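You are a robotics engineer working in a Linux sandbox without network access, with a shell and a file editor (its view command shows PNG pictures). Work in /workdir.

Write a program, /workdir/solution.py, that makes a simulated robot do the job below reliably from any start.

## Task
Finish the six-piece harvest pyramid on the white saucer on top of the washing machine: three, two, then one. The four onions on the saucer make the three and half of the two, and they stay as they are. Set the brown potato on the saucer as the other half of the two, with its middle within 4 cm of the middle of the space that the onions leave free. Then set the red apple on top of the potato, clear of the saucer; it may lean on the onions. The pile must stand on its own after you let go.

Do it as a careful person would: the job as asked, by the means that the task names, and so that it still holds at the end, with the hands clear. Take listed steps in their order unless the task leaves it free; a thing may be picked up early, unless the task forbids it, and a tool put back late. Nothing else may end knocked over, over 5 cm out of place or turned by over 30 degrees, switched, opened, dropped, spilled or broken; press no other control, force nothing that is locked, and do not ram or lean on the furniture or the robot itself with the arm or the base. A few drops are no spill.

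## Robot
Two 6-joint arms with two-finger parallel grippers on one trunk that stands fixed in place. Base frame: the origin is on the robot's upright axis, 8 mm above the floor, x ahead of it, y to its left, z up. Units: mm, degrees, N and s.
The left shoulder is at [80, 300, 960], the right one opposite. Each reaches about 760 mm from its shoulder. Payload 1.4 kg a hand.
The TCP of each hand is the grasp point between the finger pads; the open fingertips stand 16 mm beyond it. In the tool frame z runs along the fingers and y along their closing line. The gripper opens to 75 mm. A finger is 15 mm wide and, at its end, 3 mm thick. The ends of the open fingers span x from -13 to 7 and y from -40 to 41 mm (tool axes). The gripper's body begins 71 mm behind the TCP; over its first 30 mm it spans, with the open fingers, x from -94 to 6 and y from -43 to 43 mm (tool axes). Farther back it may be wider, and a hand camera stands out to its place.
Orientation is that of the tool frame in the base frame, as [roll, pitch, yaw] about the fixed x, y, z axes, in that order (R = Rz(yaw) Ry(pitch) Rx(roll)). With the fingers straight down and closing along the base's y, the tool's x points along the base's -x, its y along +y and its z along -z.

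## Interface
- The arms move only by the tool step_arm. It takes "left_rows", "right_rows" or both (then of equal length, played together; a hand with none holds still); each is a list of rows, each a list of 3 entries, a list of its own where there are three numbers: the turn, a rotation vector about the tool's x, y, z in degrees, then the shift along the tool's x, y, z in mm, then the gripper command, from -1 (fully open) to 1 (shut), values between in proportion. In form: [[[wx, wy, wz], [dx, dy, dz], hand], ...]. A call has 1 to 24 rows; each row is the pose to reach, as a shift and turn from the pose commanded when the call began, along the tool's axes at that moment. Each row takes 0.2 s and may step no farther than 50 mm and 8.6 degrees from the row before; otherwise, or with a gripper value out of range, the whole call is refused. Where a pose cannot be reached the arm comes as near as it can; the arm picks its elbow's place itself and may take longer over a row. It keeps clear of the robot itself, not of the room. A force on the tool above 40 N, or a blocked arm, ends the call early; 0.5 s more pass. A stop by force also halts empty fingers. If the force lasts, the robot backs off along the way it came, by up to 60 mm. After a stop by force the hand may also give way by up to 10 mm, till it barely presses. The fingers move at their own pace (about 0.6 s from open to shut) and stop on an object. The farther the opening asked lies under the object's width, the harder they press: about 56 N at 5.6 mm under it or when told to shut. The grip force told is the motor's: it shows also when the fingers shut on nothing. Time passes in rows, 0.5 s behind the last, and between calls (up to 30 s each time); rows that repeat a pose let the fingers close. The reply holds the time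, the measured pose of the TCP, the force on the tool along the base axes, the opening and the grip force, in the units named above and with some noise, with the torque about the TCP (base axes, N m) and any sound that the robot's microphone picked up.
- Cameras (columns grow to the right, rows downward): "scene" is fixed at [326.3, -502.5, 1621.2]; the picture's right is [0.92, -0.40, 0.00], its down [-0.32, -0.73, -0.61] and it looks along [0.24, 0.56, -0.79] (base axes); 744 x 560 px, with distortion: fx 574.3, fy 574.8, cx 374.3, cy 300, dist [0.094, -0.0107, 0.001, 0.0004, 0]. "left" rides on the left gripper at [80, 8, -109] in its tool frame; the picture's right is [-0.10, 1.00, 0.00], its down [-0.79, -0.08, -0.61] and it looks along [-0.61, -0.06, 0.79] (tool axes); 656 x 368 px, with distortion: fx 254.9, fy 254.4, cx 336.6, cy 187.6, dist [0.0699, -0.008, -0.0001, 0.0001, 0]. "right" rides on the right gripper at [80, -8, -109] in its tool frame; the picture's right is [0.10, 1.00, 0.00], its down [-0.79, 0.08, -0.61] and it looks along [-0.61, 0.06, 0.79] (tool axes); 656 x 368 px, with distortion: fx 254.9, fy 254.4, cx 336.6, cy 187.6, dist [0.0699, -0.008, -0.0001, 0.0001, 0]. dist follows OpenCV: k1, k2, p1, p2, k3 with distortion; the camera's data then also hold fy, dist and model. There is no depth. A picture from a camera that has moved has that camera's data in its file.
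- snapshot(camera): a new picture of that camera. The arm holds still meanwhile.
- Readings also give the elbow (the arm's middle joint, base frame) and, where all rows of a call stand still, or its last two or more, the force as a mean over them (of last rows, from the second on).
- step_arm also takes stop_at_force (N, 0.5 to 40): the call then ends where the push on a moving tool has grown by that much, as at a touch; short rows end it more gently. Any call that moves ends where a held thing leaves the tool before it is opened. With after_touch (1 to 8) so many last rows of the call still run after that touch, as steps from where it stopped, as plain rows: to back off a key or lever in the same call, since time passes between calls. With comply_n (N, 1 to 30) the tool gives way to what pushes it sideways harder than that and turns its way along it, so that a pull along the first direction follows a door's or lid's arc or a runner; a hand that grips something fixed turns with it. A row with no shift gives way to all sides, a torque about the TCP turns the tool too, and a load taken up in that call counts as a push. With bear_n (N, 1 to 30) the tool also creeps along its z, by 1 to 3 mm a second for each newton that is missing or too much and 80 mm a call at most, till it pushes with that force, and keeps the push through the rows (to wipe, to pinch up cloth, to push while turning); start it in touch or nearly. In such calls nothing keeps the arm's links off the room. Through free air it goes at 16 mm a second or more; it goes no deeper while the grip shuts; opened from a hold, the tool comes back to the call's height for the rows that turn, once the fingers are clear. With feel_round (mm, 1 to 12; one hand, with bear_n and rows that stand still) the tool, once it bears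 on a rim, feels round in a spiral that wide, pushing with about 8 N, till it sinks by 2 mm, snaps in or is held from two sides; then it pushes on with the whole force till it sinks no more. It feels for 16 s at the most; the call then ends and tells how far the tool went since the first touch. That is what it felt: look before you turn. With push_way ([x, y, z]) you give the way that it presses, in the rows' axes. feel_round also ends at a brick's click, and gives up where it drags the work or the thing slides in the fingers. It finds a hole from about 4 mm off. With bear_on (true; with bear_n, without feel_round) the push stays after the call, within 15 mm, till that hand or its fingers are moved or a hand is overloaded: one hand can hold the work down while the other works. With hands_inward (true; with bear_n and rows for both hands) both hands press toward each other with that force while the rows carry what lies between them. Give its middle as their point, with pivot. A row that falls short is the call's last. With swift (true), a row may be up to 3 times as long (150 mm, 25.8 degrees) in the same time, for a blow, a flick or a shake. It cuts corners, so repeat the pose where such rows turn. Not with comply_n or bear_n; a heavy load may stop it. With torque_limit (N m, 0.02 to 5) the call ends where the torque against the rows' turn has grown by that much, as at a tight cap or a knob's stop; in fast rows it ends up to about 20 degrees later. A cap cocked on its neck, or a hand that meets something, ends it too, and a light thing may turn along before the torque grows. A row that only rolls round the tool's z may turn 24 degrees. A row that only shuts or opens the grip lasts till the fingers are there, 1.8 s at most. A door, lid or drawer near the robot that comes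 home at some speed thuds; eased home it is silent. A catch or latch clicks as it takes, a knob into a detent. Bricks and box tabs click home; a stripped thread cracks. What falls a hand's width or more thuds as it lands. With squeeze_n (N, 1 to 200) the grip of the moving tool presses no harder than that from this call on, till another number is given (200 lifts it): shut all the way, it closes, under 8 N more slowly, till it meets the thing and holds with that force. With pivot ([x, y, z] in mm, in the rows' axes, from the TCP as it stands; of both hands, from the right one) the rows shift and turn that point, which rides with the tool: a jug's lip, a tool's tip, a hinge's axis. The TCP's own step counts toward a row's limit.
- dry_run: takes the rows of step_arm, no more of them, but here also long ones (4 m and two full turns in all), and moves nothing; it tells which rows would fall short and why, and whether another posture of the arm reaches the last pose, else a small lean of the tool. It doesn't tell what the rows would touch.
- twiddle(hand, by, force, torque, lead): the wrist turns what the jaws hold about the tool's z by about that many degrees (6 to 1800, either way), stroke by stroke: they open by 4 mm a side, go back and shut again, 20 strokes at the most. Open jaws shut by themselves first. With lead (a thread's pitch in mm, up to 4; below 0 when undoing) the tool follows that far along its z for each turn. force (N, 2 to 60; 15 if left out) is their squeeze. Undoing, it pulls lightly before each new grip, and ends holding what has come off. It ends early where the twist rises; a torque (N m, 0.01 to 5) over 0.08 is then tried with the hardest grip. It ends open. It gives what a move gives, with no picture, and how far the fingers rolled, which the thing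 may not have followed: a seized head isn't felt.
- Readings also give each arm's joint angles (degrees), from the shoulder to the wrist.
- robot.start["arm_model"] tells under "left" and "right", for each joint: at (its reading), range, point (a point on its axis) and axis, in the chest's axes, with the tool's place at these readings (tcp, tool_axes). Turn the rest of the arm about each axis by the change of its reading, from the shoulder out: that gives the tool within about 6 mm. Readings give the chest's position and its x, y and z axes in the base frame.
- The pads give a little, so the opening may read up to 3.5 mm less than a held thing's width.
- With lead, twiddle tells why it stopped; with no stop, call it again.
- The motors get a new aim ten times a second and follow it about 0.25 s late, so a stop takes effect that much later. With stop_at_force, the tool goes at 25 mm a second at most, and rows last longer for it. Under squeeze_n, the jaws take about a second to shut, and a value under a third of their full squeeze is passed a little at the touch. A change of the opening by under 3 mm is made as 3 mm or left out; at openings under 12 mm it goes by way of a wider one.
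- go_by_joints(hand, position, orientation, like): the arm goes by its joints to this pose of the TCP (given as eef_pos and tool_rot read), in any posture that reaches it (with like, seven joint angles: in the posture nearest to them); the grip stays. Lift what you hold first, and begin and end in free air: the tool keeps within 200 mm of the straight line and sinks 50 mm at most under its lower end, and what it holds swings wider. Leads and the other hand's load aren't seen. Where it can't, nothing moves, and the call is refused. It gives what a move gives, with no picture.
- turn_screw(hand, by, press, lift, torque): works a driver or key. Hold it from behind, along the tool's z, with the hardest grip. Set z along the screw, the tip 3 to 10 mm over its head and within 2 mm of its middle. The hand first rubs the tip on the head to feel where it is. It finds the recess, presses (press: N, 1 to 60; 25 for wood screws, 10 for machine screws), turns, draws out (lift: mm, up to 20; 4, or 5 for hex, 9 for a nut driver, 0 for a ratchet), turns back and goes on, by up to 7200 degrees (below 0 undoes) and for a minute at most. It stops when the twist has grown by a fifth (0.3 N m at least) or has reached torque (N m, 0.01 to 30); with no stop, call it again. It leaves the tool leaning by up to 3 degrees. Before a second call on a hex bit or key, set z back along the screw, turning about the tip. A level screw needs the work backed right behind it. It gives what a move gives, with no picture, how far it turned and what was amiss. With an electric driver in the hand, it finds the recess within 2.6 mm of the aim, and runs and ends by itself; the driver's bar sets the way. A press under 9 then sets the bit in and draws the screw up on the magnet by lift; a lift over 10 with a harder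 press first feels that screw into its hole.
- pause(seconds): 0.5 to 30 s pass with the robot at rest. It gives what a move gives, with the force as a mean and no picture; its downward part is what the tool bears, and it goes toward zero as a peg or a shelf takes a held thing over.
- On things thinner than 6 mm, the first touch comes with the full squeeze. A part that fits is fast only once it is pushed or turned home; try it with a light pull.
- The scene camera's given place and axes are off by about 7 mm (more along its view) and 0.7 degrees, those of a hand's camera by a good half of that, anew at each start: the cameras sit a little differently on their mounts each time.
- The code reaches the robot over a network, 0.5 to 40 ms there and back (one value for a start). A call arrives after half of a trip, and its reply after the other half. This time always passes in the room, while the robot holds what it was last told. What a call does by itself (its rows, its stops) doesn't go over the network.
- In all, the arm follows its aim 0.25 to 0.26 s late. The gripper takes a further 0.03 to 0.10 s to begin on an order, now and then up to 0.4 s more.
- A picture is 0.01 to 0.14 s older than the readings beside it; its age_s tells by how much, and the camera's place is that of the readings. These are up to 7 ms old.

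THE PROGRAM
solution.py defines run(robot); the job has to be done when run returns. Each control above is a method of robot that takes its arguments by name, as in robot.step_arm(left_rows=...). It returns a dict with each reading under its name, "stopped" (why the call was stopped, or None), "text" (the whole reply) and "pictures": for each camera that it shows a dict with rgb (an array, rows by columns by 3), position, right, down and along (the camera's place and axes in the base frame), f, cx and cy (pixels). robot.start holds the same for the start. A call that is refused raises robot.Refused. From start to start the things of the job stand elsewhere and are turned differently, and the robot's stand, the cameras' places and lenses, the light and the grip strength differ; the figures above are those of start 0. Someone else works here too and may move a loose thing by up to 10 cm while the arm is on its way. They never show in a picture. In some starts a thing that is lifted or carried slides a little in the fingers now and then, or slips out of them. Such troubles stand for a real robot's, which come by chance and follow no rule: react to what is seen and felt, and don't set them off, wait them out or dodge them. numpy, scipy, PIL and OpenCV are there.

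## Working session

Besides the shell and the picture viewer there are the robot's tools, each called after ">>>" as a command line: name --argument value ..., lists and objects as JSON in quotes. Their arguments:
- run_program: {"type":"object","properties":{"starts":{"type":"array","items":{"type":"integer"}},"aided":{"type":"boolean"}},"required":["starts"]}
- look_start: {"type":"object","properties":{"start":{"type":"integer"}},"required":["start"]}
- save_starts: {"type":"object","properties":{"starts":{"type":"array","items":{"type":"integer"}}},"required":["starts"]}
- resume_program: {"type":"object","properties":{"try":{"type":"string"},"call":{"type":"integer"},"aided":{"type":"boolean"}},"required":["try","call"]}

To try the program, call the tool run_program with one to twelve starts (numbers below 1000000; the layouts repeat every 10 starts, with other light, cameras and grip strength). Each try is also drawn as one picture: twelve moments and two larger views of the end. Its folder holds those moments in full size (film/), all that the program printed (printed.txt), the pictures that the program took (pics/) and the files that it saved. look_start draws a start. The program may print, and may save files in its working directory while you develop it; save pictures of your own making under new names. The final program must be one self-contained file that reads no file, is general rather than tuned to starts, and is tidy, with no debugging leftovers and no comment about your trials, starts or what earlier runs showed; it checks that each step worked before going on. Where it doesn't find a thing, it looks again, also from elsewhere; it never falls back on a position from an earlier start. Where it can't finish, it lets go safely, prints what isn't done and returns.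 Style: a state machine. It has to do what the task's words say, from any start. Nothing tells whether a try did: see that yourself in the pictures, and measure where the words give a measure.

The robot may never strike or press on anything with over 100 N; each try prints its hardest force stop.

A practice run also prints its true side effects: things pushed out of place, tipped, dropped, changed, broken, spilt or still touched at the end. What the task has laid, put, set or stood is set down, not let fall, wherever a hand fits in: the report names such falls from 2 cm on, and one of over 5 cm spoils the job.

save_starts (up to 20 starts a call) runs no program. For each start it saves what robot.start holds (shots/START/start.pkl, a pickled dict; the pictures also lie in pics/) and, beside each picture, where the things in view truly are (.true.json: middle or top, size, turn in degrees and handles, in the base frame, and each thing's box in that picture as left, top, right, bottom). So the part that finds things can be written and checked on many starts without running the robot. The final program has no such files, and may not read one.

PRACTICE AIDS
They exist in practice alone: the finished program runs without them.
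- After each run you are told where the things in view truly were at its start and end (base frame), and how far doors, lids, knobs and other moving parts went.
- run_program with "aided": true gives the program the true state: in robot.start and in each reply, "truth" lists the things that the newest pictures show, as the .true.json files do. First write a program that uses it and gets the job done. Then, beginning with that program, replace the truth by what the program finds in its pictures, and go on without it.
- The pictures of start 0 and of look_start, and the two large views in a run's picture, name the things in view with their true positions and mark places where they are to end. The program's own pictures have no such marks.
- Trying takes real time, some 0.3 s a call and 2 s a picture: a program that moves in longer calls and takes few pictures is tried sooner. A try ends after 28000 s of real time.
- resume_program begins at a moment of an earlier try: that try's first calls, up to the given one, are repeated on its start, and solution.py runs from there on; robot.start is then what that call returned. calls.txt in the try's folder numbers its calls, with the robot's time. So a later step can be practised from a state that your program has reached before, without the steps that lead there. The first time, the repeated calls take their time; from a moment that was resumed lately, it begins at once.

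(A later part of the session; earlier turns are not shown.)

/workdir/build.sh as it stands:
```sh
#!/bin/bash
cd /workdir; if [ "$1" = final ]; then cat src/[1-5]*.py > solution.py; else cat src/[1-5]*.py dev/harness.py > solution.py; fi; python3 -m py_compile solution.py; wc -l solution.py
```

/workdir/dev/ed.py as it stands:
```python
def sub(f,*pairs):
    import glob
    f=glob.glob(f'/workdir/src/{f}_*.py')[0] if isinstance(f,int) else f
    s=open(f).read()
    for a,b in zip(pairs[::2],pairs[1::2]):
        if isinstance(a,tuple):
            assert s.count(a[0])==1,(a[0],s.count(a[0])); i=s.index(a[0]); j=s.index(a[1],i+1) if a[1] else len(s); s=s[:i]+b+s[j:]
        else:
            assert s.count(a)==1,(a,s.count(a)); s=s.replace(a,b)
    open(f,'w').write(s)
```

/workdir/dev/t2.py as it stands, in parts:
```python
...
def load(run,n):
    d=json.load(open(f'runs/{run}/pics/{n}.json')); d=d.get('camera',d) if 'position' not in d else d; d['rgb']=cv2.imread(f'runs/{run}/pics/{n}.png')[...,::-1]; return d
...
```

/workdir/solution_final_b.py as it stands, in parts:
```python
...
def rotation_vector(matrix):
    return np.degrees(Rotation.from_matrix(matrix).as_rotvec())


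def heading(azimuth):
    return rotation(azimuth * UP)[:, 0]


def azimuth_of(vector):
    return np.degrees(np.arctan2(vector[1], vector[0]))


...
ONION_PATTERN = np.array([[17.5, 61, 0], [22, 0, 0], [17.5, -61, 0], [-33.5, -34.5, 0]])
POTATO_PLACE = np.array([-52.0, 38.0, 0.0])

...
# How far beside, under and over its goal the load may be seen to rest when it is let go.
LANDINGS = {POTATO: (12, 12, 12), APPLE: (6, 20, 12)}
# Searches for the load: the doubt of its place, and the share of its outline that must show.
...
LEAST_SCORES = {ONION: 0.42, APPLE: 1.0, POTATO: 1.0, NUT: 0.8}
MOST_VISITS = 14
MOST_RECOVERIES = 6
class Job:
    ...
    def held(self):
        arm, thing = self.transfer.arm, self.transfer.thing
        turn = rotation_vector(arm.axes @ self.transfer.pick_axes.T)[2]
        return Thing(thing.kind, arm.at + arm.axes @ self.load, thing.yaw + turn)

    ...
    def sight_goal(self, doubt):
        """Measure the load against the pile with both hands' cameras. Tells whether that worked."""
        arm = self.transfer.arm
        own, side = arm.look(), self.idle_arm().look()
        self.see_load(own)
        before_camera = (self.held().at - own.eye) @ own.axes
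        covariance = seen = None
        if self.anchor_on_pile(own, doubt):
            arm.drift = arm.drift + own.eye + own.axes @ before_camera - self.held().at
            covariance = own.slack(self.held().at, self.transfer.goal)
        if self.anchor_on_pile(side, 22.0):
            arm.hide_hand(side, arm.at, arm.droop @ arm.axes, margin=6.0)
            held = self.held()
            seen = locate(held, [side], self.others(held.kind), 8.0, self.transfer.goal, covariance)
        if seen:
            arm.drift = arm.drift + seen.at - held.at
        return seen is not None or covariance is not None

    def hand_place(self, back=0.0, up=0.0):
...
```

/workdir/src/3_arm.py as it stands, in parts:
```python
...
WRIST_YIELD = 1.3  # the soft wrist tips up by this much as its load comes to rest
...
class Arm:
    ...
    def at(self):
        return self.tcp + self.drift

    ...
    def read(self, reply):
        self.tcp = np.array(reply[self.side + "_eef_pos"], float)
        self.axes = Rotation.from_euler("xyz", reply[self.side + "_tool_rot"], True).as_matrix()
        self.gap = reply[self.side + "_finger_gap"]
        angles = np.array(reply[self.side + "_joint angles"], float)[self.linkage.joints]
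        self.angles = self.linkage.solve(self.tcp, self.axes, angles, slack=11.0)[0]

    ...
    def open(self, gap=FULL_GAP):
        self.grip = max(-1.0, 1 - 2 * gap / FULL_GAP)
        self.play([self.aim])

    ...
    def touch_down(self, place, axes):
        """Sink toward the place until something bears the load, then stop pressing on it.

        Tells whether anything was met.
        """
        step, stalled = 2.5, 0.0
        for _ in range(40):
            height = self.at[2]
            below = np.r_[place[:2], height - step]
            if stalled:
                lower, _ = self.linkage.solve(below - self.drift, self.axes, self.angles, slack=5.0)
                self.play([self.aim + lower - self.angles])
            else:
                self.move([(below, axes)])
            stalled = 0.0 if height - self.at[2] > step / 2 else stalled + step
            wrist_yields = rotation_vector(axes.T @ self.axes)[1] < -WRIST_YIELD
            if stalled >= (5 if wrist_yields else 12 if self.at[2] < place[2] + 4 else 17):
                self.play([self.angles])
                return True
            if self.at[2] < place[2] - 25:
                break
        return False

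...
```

View /workdir/pics/a.png

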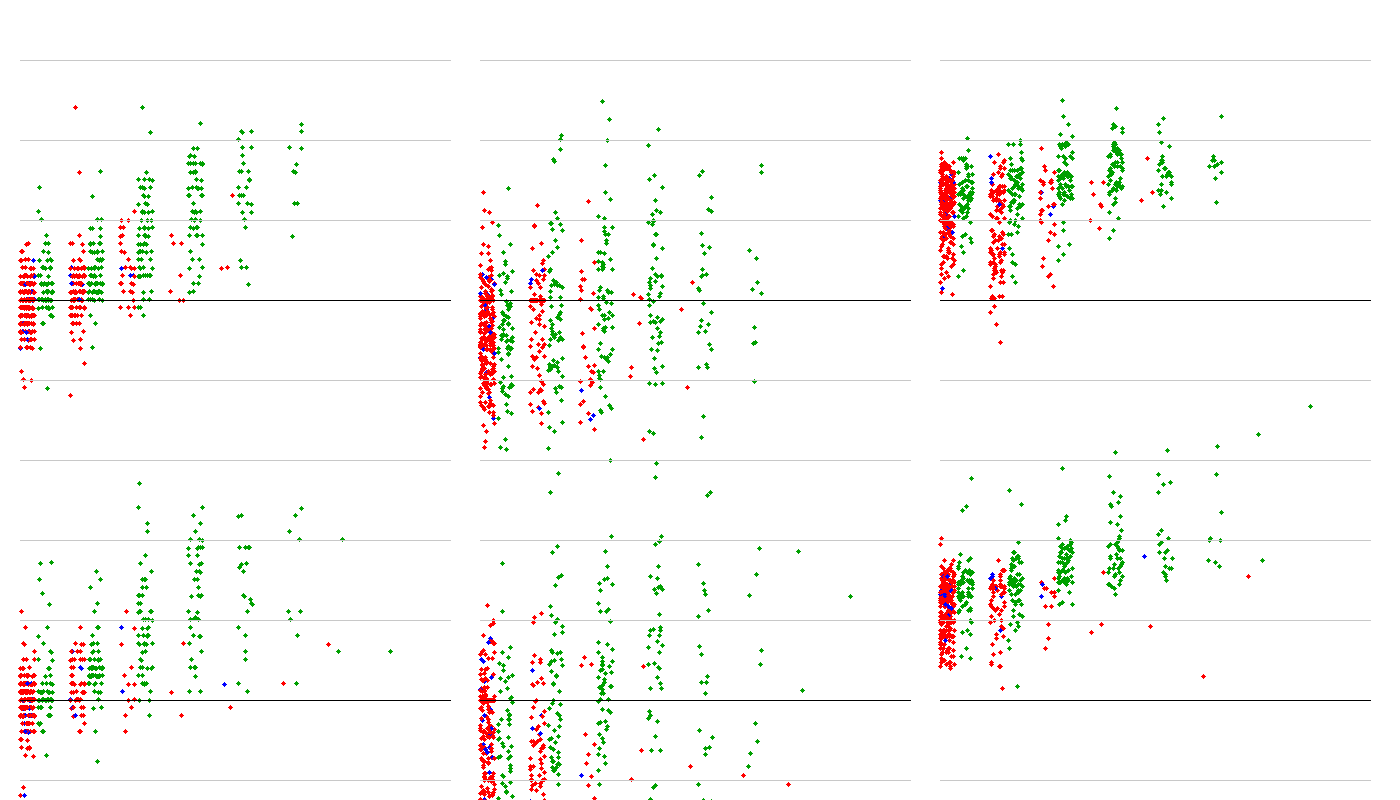

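```bash
cd /workdir && python3 - <<'E'
import pickle,numpy as np
np.set_printoptions(precision=1,suppress=True,linewidth=200)
O=pickle.load(open('/workdir/dev/touch.pkl','rb'))
for nm in ('apple','potato'):
    for fin in (True,False):
        print(nm,fin,np.sort([R[-2,8] for run,n,f,t,R in O if n==nm and f==fin and R[-2,0]<=1]).round())
print([(run,n,f,R[-2,[0,2,8]],R[-1,0]) for run,n,f,t,R in O if R[-2,0]>1 or R[-1,0]>1])
E
python3 - <<'E'
exec(open('/workdir/dev/ed.py').read())
sub(3,'''            wrist_yields = rotation_vector(axes.T @ self.axes)[1] < -WRIST_YIELD
            if stalled >= (5 if wrist_yields else 12 if self.at[2] < place[2] + 4 else 17):
''','''            # Joints also stick in free air, so an early touch needs more proof.
            proof = 1.0 if self.at[2] < place[2] + 4 else 1.6
            wrist_yields = -rotation_vector(axes.T @ self.axes)[1] > proof * WRIST_YIELD
            if stalled >= (5 if wrist_yields else 10.5 * proof):
''')
sub(1,'[-52.0, 38.0, 0.0]','[-53.0, 38.5, 0.0]')
sub(5,'''            arm.drift = arm.drift + seen.at - held.at
        return seen''','''            arm.drift = arm.drift + seen.at - held.at
        arm.drift = arm.drift - SIGHT_LEAD * heading(azimuth_of(arm.axes[:, 2]))
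        return seen''','MOST_VISITS = 14','SIGHT_LEAD = 1.5  # the load is seen this much farther ahead than it is\nMOST_VISITS = 14',
'APPLE: (6, 20, 12)','APPLE: (6, 20, 8)')
E
cd /workdir; awk 'length>100' src/*.py; diff -r src_028 src; grep -h "touch\|  sight" runs/02[12]*/out.txt | grep -A1 touch | grep sight | cut -c1-70
```

```text
apple True [-5. -5. -5. -4. -4. -3. -3. -3. -3. -3. -3. -3. -3. -3. -3. -2. -2. -2. -2. -2. -2. -2. -2. -2. -2. -2. -2. -2. -2. -2. -2. -2. -2. -2. -2. -2. -2. -2. -2. -2. -2. -1. -1. -1. -1. -1. -1. -1. -1.
 -1. -1. -1. -1. -0. -0.]
apple False [1. 1. 2. 2. 2. 3. 3. 3. 3. 4. 4. 4. 4. 5. 5. 5. 7.]
potato True [-4. -3. -3. -3. -3. -3. -2. -2. -2. -2. -2. -2. -1. -1. -1. -1. -1. -1. -1. -1. -1. -1. -0. -0.  0.  0.  0.  0.  0.  1.  1.  1.  1.  1.  1.  1.  1.  1.  1.  1.  1.  1.  2.  2.  2.  2.  3.  3.  3.
  3.  4.  4.  5.  5.  5.  6.  7.]
potato False [-23.  -1.   4.  13.]
[('runs/042_start352370', 'apple', False, array([21. ,  1.3, 22.9]), np.float64(17.0))]
diff -r src_028/1_geometry.py src/1_geometry.py
80c80
< POTATO_PLACE = np.array([-52.0, 38.0, 0.0])
---
> POTATO_PLACE = np.array([-53.0, 38.5, 0.0])
diff -r src_028/3_arm.py src/3_arm.py
6a7
> WRIST_YIELD = 1.3  # the soft wrist tips up by this much as its load comes to rest
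170,171c171,174
<             wrist_yields = rotation_vector(axes.T @ self.axes)[1] < -1.3
<             if stalled >= (5 if wrist_yields else 12 if self.at[2] < place[2] + 4 else 17):
---
>             # Joints also stick in free air, so an early touch needs more proof.
>             proof = 1.0 if self.at[2] < place[2] + 4 else 1.6
>             wrist_yields = -rotation_vector(axes.T @ self.axes)[1] > proof * WRIST_YIELD
>             if stalled >= (5 if wrist_yields else 10.5 * proof):
diff -r src_028/4_plan.py src/4_plan.py
3,4c3,5
< # One way of one hand. The tilt stays the same throughout, so that the thing comes down on the
< # side that it lay on. final is False where it is only set on the washer's top to be taken anew.
---
> # One way of one hand. Once the wrist has yielded, the tilt is the same as at the pick, so that
> # the thing lies flat on the side that it lay on and does not rock when it is let go.
> # final is False where it is only set on the washer's top to be taken anew.
11a13
> PLACING_WEIGHT = 2.0  # setting down needs more room and a steadier arm than picking up
66c68
<                     cost = pick_cost + place_cost + abs(tilt - 40) / 4
---
>                     cost = pick_cost + PLACING_WEIGHT * place_cost + abs(tilt - 40) / 4
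73,74c75,76
<                         best = cost, Transfer(arm, thing, tool_axes(pick, tilt),
<                                               goal, tool_axes(place, tilt), taker is None)
---
>                         best = cost, Transfer(arm, thing, tool_axes(pick, tilt), goal,
>                                               tool_axes(place, tilt - WRIST_YIELD), taker is None)
diff -r src_028/5_job.py src/5_job.py
8c8
< LANDINGS = {POTATO: (12, 12, 12), APPLE: (6, 20, 12)}
---
> LANDINGS = {POTATO: (12, 12, 12), APPLE: (6, 20, 8)}
12a13
> SIGHT_LEAD = 1.5  # the load is seen this much farther ahead than it is
146a148
>         arm.drift = arm.drift - SIGHT_LEAD * heading(azimuth_of(arm.axes[:, 2]))
[102 t137]   sight True [-34.2   0.6  76.7] ERR [ 4.8 -2.4 -3.3] drift
[117 t147]   sight True [ 3.4 -2.4 52.8] ERR [ 4.4 -1.4 -2.2] drift [1
[104 t132]   sight True [-20.9 -22.9  70.6] ERR [ 2.1  2.1 -1.4] drift
[119 t142]   sight True [ 0.3  1.1 51. ] ERR [ 1.3  1.1 -3. ] drift [ 
[63 t72]   sight True [-38.  -48.8  76.7] ERR [9.  4.2 0.7] drift [-15
[79 t84]   sight True [-0.7  0.8 52.4] ERR [ 3.3  2.8 -1.6] drift [-20
[56 t56]   sight False [-93.5  55.6 112.5] ERR [ 20.5  41.6 -21.5] dri
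[109 t118]   sight True [-108.3   57.6  112.7] ERR [ 0.7  1.6 -0.3] dr
[146 t159]   sight True [-60.2 -26.5  71.2] ERR [ 1.8  5.5 -4.8] drift
[160 t169]   sight True [ 0.8 -1.2 51.9] ERR [-2.2 -0.2 -3.1] drift [-
[88 t113]   sight True [-91.5  47.2 113.2] ERR [ 7.5 -6.8  4.2] drift 
[124 t156]   sight False [-26.1 -17.2  79.3] ERR [ 8.9 60.8  4.3] drif
[159 t200]   sight True [-15.8 -23.5  74.4] ERR [ 3.2  3.5 -0.6] drift
[173 t210]   sight True [ 2.6  2.2 51.3] ERR [ 1.6  2.2 -2.7] drift [ 
[97 t116]   sight True [-21.8 -21.2  68. ] ERR [  4.2   2.8 -10. ] dri
[116 t129]   sight True [ 1.   0.4 43.2] ERR [  2.   -0.6 -10.8] drift
[144 t148]   sight True [ 0.4  0.1 40.1] ERR [  4.4   1.1 -13.9] drift
[172 t168]   sight True [ 0.1 -0.4 38.4] ERR [  5.1   1.6 -15.6] drift
[196 t185]   sight True [ 1.3  2.1 37.1] ERR [  6.3   3.1 -16.9] drift
[223 t203]   sight True [ 0.3  0.3 37.6] ERR [  6.3   2.3 -16.4] drift
[249 t221]   sight True [ 3.1  1.3 37. ] ERR [  7.1   4.3 -17. ] drift
[277 t241]   sight True [ 3.5  2.3 36.8] ERR [  5.5   4.3 -17.2] drift
[307 t262]   sight True [ 0.  -0.9 39.7] ERR [  4.    0.1 -14.3] drift
[335 t282]   sight True [ 1.9  1.4 36.3] ERR [  6.9   4.4 -17.7] drift
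[358 t299]   sight True [ 4.1 -0.5 42.9] ERR [  3.1   1.5 -11.1] drift
[382 t316]   sight True [-1.2 -1.4 40.9] ERR [  3.8   0.6 -13.1] drift
[47 t64]   sight True [-84.2  63.8 101.8] ERR [ 7.8 -6.2 -2.2] drift [
[123 t152]   sight True [-24.4  -1.1  82.7] ERR [16.6  0.9  1.7] drift
[137 t163]   sight True [ 0.7  0.4 53.5] ERR [ 4.7  5.4 -1.5] drift [ 
[107 t132]   sight True [-21.9  -8.7  73.1] ERR [ 1.1  6.3 -2.9] drift
[121 t142]   sight True [-1.2 -3.2 51.2] ERR [-2.2  2.8 -3.8] drift [ 
[68 t85]   sight True [-97.9  65.8 109.4] ERR [ 7.1 -3.2 -0.6] drift [
[106 t126]   sight True [-59.8 -19.5  69.6] ERR [ 1.2  7.5 -3.4] drift
[119 t135]   sight True [-0.4 -2.  51.3] ERR [-5.4  3.  -3.7] drift [-
[62 t75]   sight True [-104.1   33.9  115.6] ERR [ 4.9 -7.1  3.6] drif
[138 t162]   sight True [-19.8 -23.2  76.5] ERR [ 5.2  6.8 -2.5] drift
[153 t172]   sight True [ 0.3 -1.5 50. ] ERR [ 0.3  3.5 -5. ] drift [ 
[105 t117]   sight True [-22.8 -17.4  73.7] ERR [ 4.2  4.6 -2.3] drift
[120 t127]   sight True [ 1.9  0.3 49.9] ERR [ 2.9  2.3 -3.1] drift [-
```

```bash
cd /workdir && ./build.sh final && rm -rf src_043 && cp -r src src_043 && cp solution.py solution_final_c.py && grep -n "SIGHT_LEAD\|proof" solution.py; grep -c "open(\|pickle\|truth" solution.py; grep -n "open(" solution.py; ls runs | sed 's/.*start//' | grep -xE '517290|864301|236742|759183|142864|688925|305176|972437|451608|820759|193545|637814'
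```

```text
1045 solution.py
535:            # Joints also stick in free air, so an early touch needs more proof.
536:            proof = 1.0 if self.at[2] < place[2] + 4 else 1.6
537:            wrist_yields = -rotation_vector(axes.T @ self.axes)[1] > proof * WRIST_YIELD
538:            if stalled >= (5 if wrist_yields else 10.5 * proof):
722:SIGHT_LEAD = 1.5  # the load is seen this much farther ahead than it is
857:        arm.drift = arm.drift - SIGHT_LEAD * heading(azimuth_of(arm.axes[:, 2]))
4
512:    def open(self, gap=FULL_GAP):
1013:        arm.open(arm.gap + RELEASE_PLAY if arm.holding else FULL_GAP)
1015:        arm.open()
1027:                arm.open()
```

>>> run_program --starts '[517290,864301,236742,759183,142864,688925,305176,972437,451608,820759,193545,637814]'

```text
start 517290: the program ran to its end; ended at 141 s after 116 calls; force stops 0; side effects: none; picture: runs/043_start517290/film.png
truly, at the start (base frame, mm): potato middle [518.0, 221.0, 864.0], turned -22.0 degrees; pot saucer middle [688.0, 53.0, 855.0], turned 1.0 degrees; apple middle [758.0, -180.0, 872.0], turned 121.0 degrees; washing machine power button middle [367.0, -215.0, 794.0], slid to -0.0 (shut 0.0, open 3.0); detergent drawer middle [418.0, 231.0, 759.0], slid to 0.0 (shut 0.0, open 140.0); washing machine start button middle [367.0, -215.0, 748.0], slid to -0.0 (shut 0.0, open 3.0); washing machine programme dial middle [349.0, 39.0, 769.0], turned to -0.0 degrees (shut 0.0, open 240.0); onion middle [704.0, 114.0, 896.0], turned 1.0 degrees; onion middle [655.0, 18.0, 896.0], turned 1.0 degrees; onion middle [710.0, 54.0, 896.0], turned 1.0 degrees; walnut middle [814.0, 221.0, 857.0], turned 1.0 degrees; onion middle [707.0, -8.0, 896.0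], turned 1.0 degrees
truly, at the end (base frame, mm): potato middle [636.0, 88.0, 892.0], turned -39.0 degrees; pot saucer middle [688.0, 53.0, 855.0], turned 1.0 degrees; apple middle [638.0, 85.0, 946.0], turned 153.0 degrees; washing machine power button middle [367.0, -215.0, 794.0], slid to -0.0 (shut 0.0, open 3.0); detergent drawer middle [418.0, 231.0, 759.0], slid to 0.0 (shut 0.0, open 140.0); washing machine start button middle [367.0, -215.0, 748.0], slid to -0.0 (shut 0.0, open 3.0); onion middle [704.0, 114.0, 896.0], turned 1.0 degrees; onion middle [655.0, 18.0, 896.0], turned 1.0 degrees
truly, parts that move: washing machine power button slides from 0 (shut) to 3 (open) mm: -0 at the start, -0 to -0 on the way, -0 at the end; detergent drawer slides from 0 (shut) to 140 (open) mm: 0 at the start, 0 to 0 on the way, 0 at the end; washing machine start button slides from 0 (shut) to 3 (open) mm: -0 at the start, -0 to -0 on the way, -0 at the end; washing machine programme dial turns from 0 (shut) to 240 (open) degrees: -0 at the start, -0 to -0 on the way, -0 at the end; washer water tap turns from 0 (shut) to 90 (open) degrees: 90 at the start, 90 to 90 on the way, 90 at the end
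The pyramid stands, and the hands are clear.

start 864301: the program ran to its end; ended at 135 s after 117 calls; force stops 0; side effects: none; picture: runs/043_start864301/film.png
truly, at the start (base frame, mm): potato middle [586.0, 294.0, 868.0], turned -26.0 degrees; pot saucer middle [729.0, 70.0, 859.0], turned 5.0 degrees; apple middle [667.0, -155.0, 876.0], turned -34.0 degrees; detergent drawer middle [492.0, 236.0, 763.0], slid to 0.0 (shut 0.0, open 140.0); washing machine start button middle [468.0, -213.0, 752.0], slid to -0.0 (shut 0.0, open 3.0); washing machine programme dial middle [435.0, 41.0, 773.0], turned to -0.0 degrees (shut 0.0, open 240.0); onion middle [742.0, 133.0, 900.0], turned 5.0 degrees; onion middle [698.0, 34.0, 900.0], turned 5.0 degrees; onion middle [751.0, 72.0, 900.0], turned 5.0 degrees
truly, at the end (base frame, mm): potato middle [675.0, 103.0, 896.0], turned -31.0 degrees; pot saucer middle [729.0, 70.0, 859.0], turned 5.0 degrees; apple middle [677.0, 104.0, 950.0], turned -4.0 degrees; washing machine power button middle [468.0, -213.0, 798.0], slid to -0.0 (shut 0.0, open 3.0); detergent drawer middle [492.0, 236.0, 763.0], slid to 0.0 (shut 0.0, open 140.0); washing machine start button middle [468.0, -213.0, 752.0], slid to -0.0 (shut 0.0, open 3.0); washing machine programme dial middle [435.0, 41.0, 773.0], turned to -0.0 degrees (shut 0.0, open 240.0)
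truly, parts that move: detergent drawer slides from 0 (shut) to 140 (open) mm: 0 at the start, 0 to 0 on the way, 0 at the end; washing machine start button slides from 0 (shut) to 3 (open) mm: -0 at the start, -0 to -0 on the way, -0 at the end; washing machine programme dial turns from 0 (shut) to 240 (open) degrees: -0 at the start, -0 to -0 on the way, -0 at the end; washing machine power button slides from 0 (shut) to 3 (open) mm: -0 at the start, -0 to -0 on the way, -0 at the end
The pyramid stands, and the hands are clear.

start 236742: the program ran to its end; ended at 133 s after 114 calls; force stops 0; side effects: none; picture: runs/043_start236742/film.png
truly, at the start (base frame, mm): potato middle [654.0, 238.0, 868.0], turned -75.0 degrees; pot saucer middle [615.0, -2.0, 858.0], turned 6.0 degrees; apple middle [694.0, -234.0, 876.0], turned 1.0 degrees; onion middle [584.0, -40.0, 899.0], turned 6.0 degrees; onion middle [626.0, 60.0, 899.0], turned 6.0 degrees; onion middle [639.0, -61.0, 899.0], turned 6.0 degrees; walnut middle [726.0, 176.0, 860.0], turned 6.0 degrees; onion middle [636.0, 0.0, 899.0], turned 6.0 degrees
truly, at the end (base frame, mm): potato middle [557.0, 36.0, 896.0], turned -19.0 degrees; pot saucer middle [615.0, -2.0, 858.0], turned 6.0 degrees; apple middle [561.0, 33.0, 951.0], turned 27.0 degrees; onion middle [584.0, -40.0, 899.0], turned 6.0 degrees; onion middle [626.0, 60.0, 899.0], turned 6.0 degrees; onion middle [639.0, -61.0, 899.0], turned 6.0 degrees; onion middle [636.0, 0.0, 899.0], turned 6.0 degrees
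truly, parts that move: washing machine programme dial turns from 0 (shut) to 240 (open) degrees: -0 at the start, -0 to -0 on the way, -0 at the end; detergent drawer slides from 0 (shut) to 140 (open) mm: 0 at the start, 0 to 0 on the way, 0 at the end; washer water tap turns from 0 (shut) to 90 (open) degrees: 90 at the start, 90 to 90 on the way, 90 at the end
The pyramid stands, and the hands are clear.

start 759183: the program ran to its end; ended at 94 s after 89 calls; force stops 0; side effects: none; picture: runs/043_start759183/film.png
truly, at the start (base frame, mm): potato middle [513.0, 184.0, 872.0], turned -48.0 degrees; pot saucer middle [527.0, 32.0, 863.0], turned 3.0 degrees; apple middle [542.0, -165.0, 880.0], turned 4.0 degrees; washing machine power button middle [401.0, -236.0, 802.0], slid to -0.0 (shut 0.0, open 3.0); washing machine start button middle [401.0, -236.0, 756.0], slid to -0.0 (shut 0.0, open 3.0); detergent drawer middle [438.0, 212.0, 766.0], slid to 0.0 (shut 0.0, open 140.0); onion middle [542.0, 94.0, 904.0], turned 3.0 degrees; walnut middle [648.0, 204.0, 864.0], turned 3.0 degrees; washing machine programme dial middle [375.0, 18.0, 777.0], turned to -0.0 degrees (shut 0.0, open 240.0); onion middle [549.0, 33.0, 904.0], turned 3.0 degrees; onion middle [549.0, -28.0, 904.0], turned 3.0 degrees; onion middle [495.0, -4.0, 904.0], turned 3.0 degrees
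truly, at the end (base frame, mm): potato middle [475.0, 69.0, 900.0], turned -30.0 degrees; pot saucer middle [527.0, 32.0, 863.0], turned 3.0 degrees; apple middle [474.0, 70.0, 954.0], turned 27.0 degrees; washing machine power button middle [401.0, -236.0, 802.0], slid to -0.0 (shut 0.0, open 3.0); onion middle [542.0, 94.0, 904.0], turned 3.0 degrees; washing machine start button middle [401.0, -236.0, 756.0], slid to -0.0 (shut 0.0, open 3.0); onion middle [495.0, -4.0, 904.0], turned 3.0 degrees; detergent drawer middle [438.0, 212.0, 766.0], slid to 0.0 (shut 0.0, open 140.0); onion middle [549.0, -28.0, 904.0], turned 3.0 degrees; onion middle [549.0, 33.0, 904.0], turned 3.0 degrees; walnut middle [648.0, 204.0, 864.0], turned 3.0 degrees
truly, parts that move: washing machine power button slides from 0 (shut) to 3 (open) mm: -0 at the start, -0 to -0 on the way, -0 at the end; washing machine start button slides from 0 (shut) to 3 (open) mm: -0 at the start, -0 to -0 on the way, -0 at the end; detergent drawer slides from 0 (shut) to 140 (open) mm: 0 at the start, 0 to 0 on the way, 0 at the end; washing machine programme dial turns from 0 (shut) to 240 (open) degrees: -0 at the start, -0 to -0 on the way, -0 at the end
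The pyramid stands, and the hands are clear.

start 142864: the program ran to its end; ended at 142 s after 120 calls; force stops 0; side effects: none; picture: runs/043_start142864/film.png
truly, at the start (base frame, mm): potato middle [631.0, 272.0, 864.0], turned 45.0 degrees; pot saucer middle [660.0, 74.0, 855.0], turned 6.0 degrees; apple middle [751.0, -129.0, 872.0], turned 103.0 degrees; detergent drawer middle [471.0, 240.0, 758.0], slid to 0.0 (shut 0.0, open 140.0); washing machine start button middle [457.0, -209.0, 748.0], slid to -0.0 (shut 0.0, open 3.0); washing machine programme dial middle [418.0, 44.0, 769.0], turned to -0.0 degrees (shut 0.0, open 240.0); onion middle [672.0, 137.0, 896.0], turned 6.0 degrees; onion middle [630.0, 37.0, 896.0], turned 6.0 degrees; onion middle [682.0, 77.0, 896.0], turned 6.0 degrees; walnut middle [772.0, 252.0, 856.0], turned 6.0 degrees; onion middle [685.0, 16.0, 896.0], turned 6.0 degrees
truly, at the end (base frame, mm): potato middle [606.0, 112.0, 892.0], turned -8.0 degrees; pot saucer middle [660.0, 74.0, 855.0], turned 6.0 degrees; apple middle [606.0, 112.0, 946.0], turned 135.0 degrees; washing machine power button middle [457.0, -209.0, 794.0], slid to -0.0 (shut 0.0, open 3.0); detergent drawer middle [471.0, 240.0, 758.0], slid to 0.0 (shut 0.0, open 140.0); washing machine start button middle [457.0, -209.0, 748.0], slid to -0.0 (shut 0.0, open 3.0); washing machine programme dial middle [418.0, 44.0, 769.0], turned to -0.0 degrees (shut 0.0, open 240.0); onion middle [672.0, 137.0, 896.0], turned 6.0 degrees; onion middle [630.0, 37.0, 896.0], turned 6.0 degrees; onion middle [682.0, 77.0, 896.0], turned 6.0 degrees
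truly, parts that move: detergent drawer slides from 0 (shut) to 140 (open) mm: 0 at the start, 0 to 0 on the way, 0 at the end; washing machine start button slides from 0 (shut) to 3 (open) mm: -0 at the start, -0 to -0 on the way, -0 at the end; washing machine programme dial turns from 0 (shut) to 240 (open) degrees: -0 at the start, -0 to -0 on the way, -0 at the end; washing machine power button slides from 0 (shut) to 3 (open) mm: -0 at the start, -0 to -0 on the way, -0 at the end
The pyramid stands, and the hands are clear.

start 688925: the program ran to its end; ended at 97 s after 83 calls; force stops 0; side effects: none; picture: runs/043_start688925/film.png
truly, at the start (base frame, mm): potato middle [651.0, 202.0, 865.0], turned 179.0 degrees; pot saucer middle [655.0, -25.0, 856.0], turned 2.0 degrees; apple middle [631.0, -276.0, 873.0], turned 29.0 degrees; washing machine power button middle [421.0, -291.0, 795.0], slid to -0.0 (shut 0.0, open 3.0); washing machine start button middle [421.0, -291.0, 749.0], slid to -0.0 (shut 0.0, open 3.0); detergent drawer middle [471.0, 155.0, 760.0], slid to 0.0 (shut 0.0, open 140.0); washing machine programme dial middle [402.0, -37.0, 770.0], turned to -0.0 degrees (shut 0.0, open 240.0); onion middle [622.0, -60.0, 897.0], turned 2.0 degrees; onion middle [674.0, -85.0, 897.0], turned 2.0 degrees; onion middle [671.0, 36.0, 897.0], turned 2.0 degrees; onion middle [677.0, -24.0, 897.0], turned 2.0 degrees; walnut middle [780.0, 143.0, 858.0], turned 2.0 degrees
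truly, at the end (base frame, mm): potato middle [607.0, 11.0, 893.0], turned 152.0 degrees; pot saucer middle [655.0, -25.0, 856.0], turned 2.0 degrees; apple middle [608.0, 12.0, 947.0], turned 56.0 degrees; washing machine power button middle [421.0, -291.0, 795.0], slid to -0.0 (shut 0.0, open 3.0); washing machine start button middle [421.0, -291.0, 749.0], slid to -0.0 (shut 0.0, open 3.0); detergent drawer middle [471.0, 155.0, 760.0], slid to 0.0 (shut 0.0, open 140.0); washing machine programme dial middle [402.0, -37.0, 770.0], turned to -0.0 degrees (shut 0.0, open 240.0); onion middle [622.0, -60.0, 897.0], turned 2.0 degrees; onion middle [674.0, -85.0, 897.0], turned 2.0 degrees
truly, parts that move: washing machine power button slides from 0 (shut) to 3 (open) mm: -0 at the start, -0 to -0 on the way, -0 at the end; washing machine start button slides from 0 (shut) to 3 (open) mm: -0 at the start, -0 to -0 on the way, -0 at the end; detergent drawer slides from 0 (shut) to 140 (open) mm: 0 at the start, 0 to 0 on the way, 0 at the end; washing machine programme dial turns from 0 (shut) to 240 (open) degrees: -0 at the start, -0 to -0 on the way, -0 at the end
The pyramid stands, and the hands are clear.

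start 305176: the program ran to its end; ended at 95 s after 88 calls; force stops 0; side effects: none; picture: runs/043_start305176/film.png
truly, at the start (base frame, mm): potato middle [585.0, 197.0, 878.0], turned 12.0 degrees; pot saucer middle [522.0, -33.0, 869.0], turned -5.0 degrees; apple middle [417.0, -284.0, 886.0], turned 127.0 degrees; washing machine power button middle [358.0, -279.0, 808.0], slid to -0.0 (shut 0.0, open 3.0); washing machine start button middle [358.0, -279.0, 762.0], slid to -0.0 (shut 0.0, open 3.0); detergent drawer middle [461.0, 158.0, 773.0], slid to 0.0 (shut 0.0, open 140.0); onion middle [484.0, -64.0, 910.0], turned -5.0 degrees; washing machine programme dial middle [370.0, -24.0, 783.0], turned to -0.0 degrees (shut 0.0, open 240.0); onion middle [534.0, -96.0, 910.0], turned -5.0 degrees; onion middle [545.0, 26.0, 910.0], turned -5.0 degrees; walnut middle [666.0, 119.0, 871.0], turned -5.0 degrees; onion middle [543.0, -35.0, 910.0], turned -5.0 degrees
truly, at the end (base frame, mm): potato middle [477.0, 11.0, 906.0], turned -34.0 degrees; pot saucer middle [522.0, -33.0, 869.0], turned -5.0 degrees; apple middle [474.0, 9.0, 960.0], turned 162.0 degrees; washing machine power button middle [358.0, -279.0, 808.0], slid to -0.0 (shut 0.0, open 3.0); onion middle [485.0, -64.0, 910.0], turned -5.0 degrees; onion middle [534.0, -96.0, 910.0], turned -5.0 degrees; washing machine start button middle [358.0, -279.0, 762.0], slid to -0.0 (shut 0.0, open 3.0); onion middle [543.0, -35.0, 910.0], turned -5.0 degrees; detergent drawer middle [461.0, 158.0, 773.0], slid to 0.0 (shut 0.0, open 140.0); onion middle [545.0, 26.0, 910.0], turned -5.0 degrees; walnut middle [666.0, 119.0, 871.0], turned -5.0 degrees
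truly, parts that move: washing machine power button slides from 0 (shut) to 3 (open) mm: -0 at the start, -0 to -0 on the way, -0 at the end; washing machine start button slides from 0 (shut) to 3 (open) mm: -0 at the start, -0 to -0 on the way, -0 at the end; detergent drawer slides from 0 (shut) to 140 (open) mm: 0 at the start, 0 to 0 on the way, 0 at the end; washing machine programme dial turns from 0 (shut) to 240 (open) degrees: -0 at the start, -0 to -0 on the way, -0 at the end
The pyramid stands, and the hands are clear.

start 972437: the program ran to its end; ended at 140 s after 120 calls; force stops 0; side effects: none; picture: runs/043_start972437/film.png
truly, at the start (base frame, mm): potato middle [641.0, 107.0, 869.0], turned -118.0 degrees; pot saucer middle [546.0, -164.0, 860.0], turned -6.0 degrees; apple middle [642.0, -326.0, 877.0], turned 163.0 degrees; washing machine power button middle [348.0, -305.0, 799.0], slid to -0.0 (shut 0.0, open 3.0); washing machine start button middle [348.0, -305.0, 753.0], slid to -0.0 (shut 0.0, open 3.0); onion middle [508.0, -195.0, 901.0], turned -6.0 degrees; onion middle [557.0, -227.0, 901.0], turned -6.0 degrees; detergent drawer middle [455.0, 131.0, 764.0], slid to 0.0 (shut 0.0, open 140.0); onion middle [568.0, -167.0, 901.0], turned -6.0 degrees; onion middle [570.0, -106.0, 901.0], turned -6.0 degrees; washing machine programme dial middle [363.0, -50.0, 774.0], turned to -0.0 degrees (shut 0.0, open 240.0); walnut middle [692.0, -13.0, 862.0], turned -6.0 degrees
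truly, at the end (base frame, mm): potato middle [500.0, -128.0, 897.0], turned 158.0 degrees; pot saucer middle [546.0, -164.0, 860.0], turned -6.0 degrees; apple middle [504.0, -128.0, 951.0], turned -166.0 degrees; onion middle [509.0, -195.0, 901.0], turned -6.0 degrees; onion middle [557.0, -227.0, 901.0], turned -6.0 degrees; washing machine power button middle [348.0, -305.0, 799.0], slid to -0.0 (shut 0.0, open 3.0); onion middle [568.0, -167.0, 901.0], turned -6.0 degrees; onion middle [570.0, -106.0, 901.0], turned -6.0 degrees; washing machine start button middle [348.0, -305.0, 753.0], slid to -0.0 (shut 0.0, open 3.0); detergent drawer middle [455.0, 131.0, 764.0], slid to 0.0 (shut 0.0, open 140.0); washing machine programme dial middle [363.0, -50.0, 774.0], turned to -0.0 degrees (shut 0.0, open 240.0)
truly, parts that move: washing machine power button slides from 0 (shut) to 3 (open) mm: -0 at the start, -0 to -0 on the way, -0 at the end; washing machine start button slides from 0 (shut) to 3 (open) mm: -0 at the start, -0 to -0 on the way, -0 at the end; detergent drawer slides from 0 (shut) to 140 (open) mm: 0 at the start, 0 to 0 on the way, 0 at the end; washing machine programme dial turns from 0 (shut) to 240 (open) degrees: -0 at the start, -0 to -0 on the way, -0 at the end
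The pyramid stands, and the hands are clear.

start 451608: the program ran to its end; ended at 145 s after 120 calls; force stops 0; side effects: none; picture: runs/043_start451608/film.png
truly, at the start (base frame, mm): potato middle [756.0, 345.0, 867.0], turned -10.0 degrees; pot saucer middle [736.0, 99.0, 858.0], turned 6.0 degrees; apple middle [729.0, -133.0, 875.0], turned 106.0 degrees; detergent drawer middle [436.0, 251.0, 762.0], slid to 0.0 (shut 0.0, open 140.0); washing machine power button middle [424.0, -198.0, 797.0], slid to -0.0 (shut 0.0, open 3.0); washing machine start button middle [424.0, -198.0, 751.0], slid to -0.0 (shut 0.0, open 3.0); washing machine programme dial middle [384.0, 55.0, 772.0], turned to -0.0 degrees (shut 0.0, open 240.0); onion middle [748.0, 162.0, 899.0], turned 6.0 degrees; onion middle [706.0, 62.0, 899.0], turned 6.0 degrees; onion middle [758.0, 102.0, 899.0], turned 6.0 degrees; onion middle [761.0, 41.0, 899.0], turned 6.0 degrees
truly, at the end (base frame, mm): potato middle [683.0, 133.0, 895.0], turned -35.0 degrees; pot saucer middle [736.0, 99.0, 858.0], turned 6.0 degrees; apple middle [685.0, 129.0, 949.0], turned 138.0 degrees; washing machine power button middle [424.0, -198.0, 797.0], slid to -0.0 (shut 0.0, open 3.0); detergent drawer middle [436.0, 251.0, 762.0], slid to 0.0 (shut 0.0, open 140.0); washing machine start button middle [424.0, -198.0, 751.0], slid to -0.0 (shut 0.0, open 3.0); washing machine programme dial middle [384.0, 55.0, 772.0], turned to -0.0 degrees (shut 0.0, open 240.0)
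truly, parts that move: detergent drawer slides from 0 (shut) to 140 (open) mm: 0 at the start, 0 to 0 on the way, 0 at the end; washing machine power button slides from 0 (shut) to 3 (open) mm: -0 at the start, -0 to -0 on the way, -0 at the end; washing machine start button slides from 0 (shut) to 3 (open) mm: -0 at the start, -0 to -0 on the way, -0 at the end; washing machine programme dial turns from 0 (shut) to 240 (open) degrees: -0 at the start, -0 to -0 on the way, -0 at the end; washer water tap turns from 0 (shut) to 90 (open) degrees: 90 at the start, 90 to 90 on the way, 90 at the end
The pyramid stands, and the hands are clear.

start 820759: the program ran to its end; ended at 100 s after 93 calls; force stops 0; side effects: none; picture: runs/043_start820759/film.png
truly, at the start (base frame, mm): potato middle [453.0, 215.0, 868.0], turned -114.0 degrees; pot saucer middle [550.0, 43.0, 859.0], turned 1.0 degrees; apple middle [495.0, -128.0, 876.0], turned 157.0 degrees; washing machine power button middle [376.0, -307.0, 798.0], slid to -0.0 (shut 0.0, open 3.0); washing machine start button middle [376.0, -307.0, 752.0], slid to -0.0 (shut 0.0, open 3.0); detergent drawer middle [428.0, 139.0, 763.0], slid to 0.0 (shut 0.0, open 140.0); onion middle [567.0, 104.0, 900.0], turned 1.0 degrees; washing machine programme dial middle [359.0, -52.0, 773.0], turned to -0.0 degrees (shut 0.0, open 240.0); walnut middle [676.0, 211.0, 861.0], turned 1.0 degrees; onion middle [572.0, 44.0, 900.0], turned 1.0 degrees; onion middle [517.0, 8.0, 900.0], turned 1.0 degrees; onion middle [570.0, -17.0, 900.0], turned 1.0 degrees
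truly, at the end (base frame, mm): potato middle [500.0, 78.0, 896.0], turned 172.0 degrees; pot saucer middle [550.0, 43.0, 859.0], turned 1.0 degrees; apple middle [500.0, 76.0, 950.0], turned 173.0 degrees; washing machine power button middle [376.0, -307.0, 798.0], slid to -0.0 (shut 0.0, open 3.0); onion middle [567.0, 104.0, 900.0], turned 1.0 degrees; washing machine start button middle [376.0, -307.0, 752.0], slid to -0.0 (shut 0.0, open 3.0); detergent drawer middle [428.0, 139.0, 763.0], slid to 0.0 (shut 0.0, open 140.0); onion middle [517.0, 8.0, 900.0], turned 1.0 degrees; onion middle [572.0, 44.0, 900.0], turned 1.0 degrees; onion middle [570.0, -18.0, 900.0], turned 1.0 degrees; walnut middle [676.0, 211.0, 861.0], turned 1.0 degrees
truly, parts that move: washing machine power button slides from 0 (shut) to 3 (open) mm: -0 at the start, -0 to -0 on the way, -0 at the end; washing machine start button slides from 0 (shut) to 3 (open) mm: -0 at the start, -0 to -0 on the way, -0 at the end; detergent drawer slides from 0 (shut) to 140 (open) mm: 0 at the start, 0 to 0 on the way, 0 at the end; washing machine programme dial turns from 0 (shut) to 240 (open) degrees: -0 at the start, -0 to -0 on the way, -0 at the end
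The pyramid stands, and the hands are clear.

start 193545: the program ran to its end; ended at 97 s after 86 calls; force stops 0; side effects: none; picture: runs/043_start193545/film.png
truly, at the start (base frame, mm): potato middle [651.0, 202.0, 882.0], turned 179.0 degrees; pot saucer middle [655.0, -25.0, 873.0], turned 2.0 degrees; apple middle [631.0, -276.0, 890.0], turned 29.0 degrees; washing machine power button middle [421.0, -291.0, 812.0], slid to -0.0 (shut 0.0, open 3.0); washing machine start button middle [421.0, -291.0, 766.0], slid to -0.0 (shut 0.0, open 3.0); detergent drawer middle [471.0, 155.0, 777.0], slid to 0.0 (shut 0.0, open 140.0); washing machine programme dial middle [402.0, -37.0, 787.0], turned to -0.0 degrees (shut 0.0, open 240.0); onion middle [622.0, -60.0, 914.0], turned 2.0 degrees; onion middle [674.0, -85.0, 914.0], turned 2.0 degrees; onion middle [671.0, 36.0, 914.0], turned 2.0 degrees; onion middle [677.0, -24.0, 914.0], turned 2.0 degrees; walnut middle [780.0, 143.0, 875.0], turned 2.0 degrees
truly, at the end (base frame, mm): potato middle [601.0, 11.0, 910.0], turned 152.0 degrees; pot saucer middle [655.0, -25.0, 873.0], turned 2.0 degrees; apple middle [600.0, 12.0, 964.0], turned 55.0 degrees; washing machine power button middle [421.0, -291.0, 812.0], slid to -0.0 (shut 0.0, open 3.0); washing machine start button middle [421.0, -291.0, 766.0], slid to -0.0 (shut 0.0, open 3.0); detergent drawer middle [471.0, 155.0, 777.0], slid to 0.0 (shut 0.0, open 140.0); washing machine programme dial middle [402.0, -37.0, 787.0], turned to -0.0 degrees (shut 0.0, open 240.0); onion middle [622.0, -60.0, 914.0], turned 2.0 degrees; onion middle [674.0, -85.0, 914.0], turned 2.0 degrees; onion middle [671.0, 36.0, 914.0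], turned 2.0 degrees
truly, parts that move: washing machine power button slides from 0 (shut) to 3 (open) mm: -0 at the start, -0 to -0 on the way, -0 at the end; washing machine start button slides from 0 (shut) to 3 (open) mm: -0 at the start, -0 to -0 on the way, -0 at the end; detergent drawer slides from 0 (shut) to 140 (open) mm: 0 at the start, 0 to 0 on the way, 0 at the end; washing machine programme dial turns from 0 (shut) to 240 (open) degrees: -0 at the start, -0 to -0 on the way, -0 at the end
The pyramid stands, and the hands are clear.

start 637814: the program ran to its end; ended at 145 s after 126 calls; force stops 0; side effects: none; picture: runs/043_start637814/film.png
truly, at the start (base frame, mm): potato middle [631.0, 272.0, 864.0], turned 45.0 degrees; pot saucer middle [660.0, 74.0, 854.0], turned 6.0 degrees; apple middle [751.0, -129.0, 872.0], turned 103.0 degrees; washing machine power button middle [457.0, -209.0, 794.0], slid to -0.0 (shut 0.0, open 3.0); detergent drawer middle [471.0, 240.0, 758.0], slid to 0.0 (shut 0.0, open 140.0); washing machine start button middle [457.0, -209.0, 748.0], slid to -0.0 (shut 0.0, open 3.0); washing machine programme dial middle [418.0, 44.0, 769.0], turned to -0.0 degrees (shut 0.0, open 240.0); onion middle [672.0, 137.0, 895.0], turned 6.0 degrees; onion middle [630.0, 37.0, 895.0], turned 6.0 degrees; onion middle [682.0, 77.0, 895.0], turned 6.0 degrees; walnut middle [772.0, 252.0, 856.0], turned 6.0 degrees; onion middle [685.0, 16.0, 895.0], turned 6.0 degrees
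truly, at the end (base frame, mm): potato middle [608.0, 107.0, 891.0], turned -11.0 degrees; pot saucer middle [660.0, 74.0, 854.0], turned 6.0 degrees; apple middle [610.0, 106.0, 945.0], turned 122.0 degrees; washing machine power button middle [457.0, -209.0, 794.0], slid to -0.0 (shut 0.0, open 3.0); detergent drawer middle [471.0, 240.0, 758.0], slid to 0.0 (shut 0.0, open 140.0); washing machine start button middle [457.0, -209.0, 748.0], slid to -0.0 (shut 0.0, open 3.0); washing machine programme dial middle [418.0, 44.0, 769.0], turned to -0.0 degrees (shut 0.0, open 240.0); onion middle [672.0, 137.0, 895.0], turned 6.0 degrees; onion middle [630.0, 37.0, 895.0], turned 6.0 degrees; onion middle [682.0, 77.0, 895.0], turned 6.0 degrees
truly, parts that move: washing machine power button slides from 0 (shut) to 3 (open) mm: -0 at the start, -0 to -0 on the way, -0 at the end; detergent drawer slides from 0 (shut) to 140 (open) mm: 0 at the start, 0 to 0 on the way, 0 at the end; washing machine start button slides from 0 (shut) to 3 (open) mm: -0 at the start, -0 to -0 on the way, -0 at the end; washing machine programme dial turns from 0 (shut) to 240 (open) degrees: -0 at the start, -0 to -0 on the way, -0 at the end
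The pyramid stands, and the hands are clear.
```

```bash
cd /workdir && cmp solution.py solution_final_c.py && echo same && wc -l solution.py && ls runs | tail -15 && python -c "import ast;ast.parse(open('solution.py').read());print('ok')" && grep -n "open(\|np.load\|pickle\|truth\|imwrite\|imread" solution.py
```

```text
same
1045 solution.py
042_start790156
042_start846611
042_start993746
043_start142864
043_start193545
043_start236742
043_start305176
043_start451608
043_start517290
043_start637814
043_start688925
043_start759183
043_start820759
043_start864301
043_start972437
ok
512:    def open(self, gap=FULL_GAP):
1013:        arm.open(arm.gap + RELEASE_PLAY if arm.holding else FULL_GAP)
1015:        arm.open()
1027:                arm.open()
```

View /workdir/runs/043_start236742/film.png

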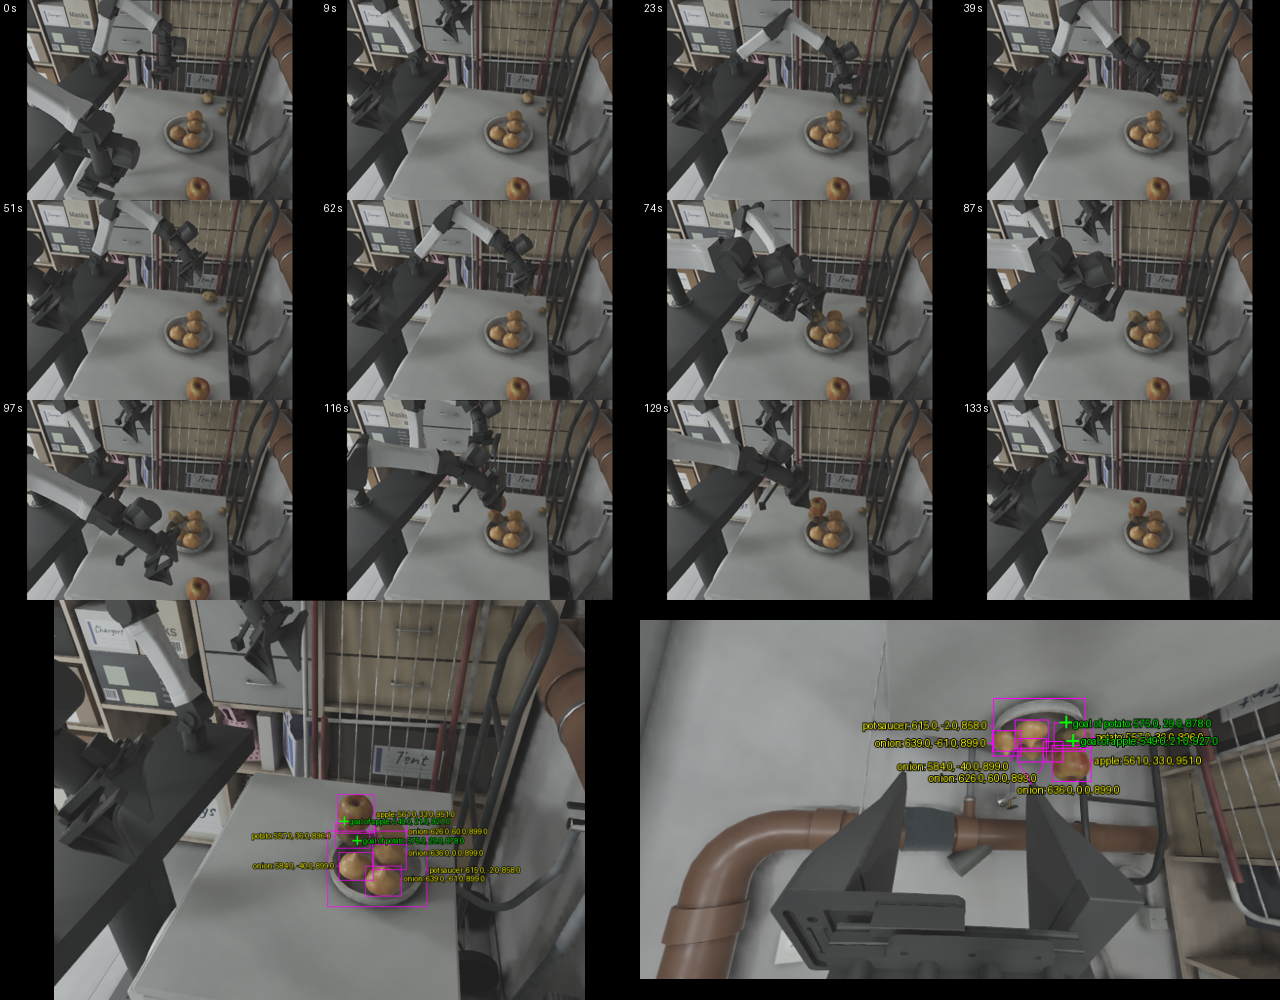

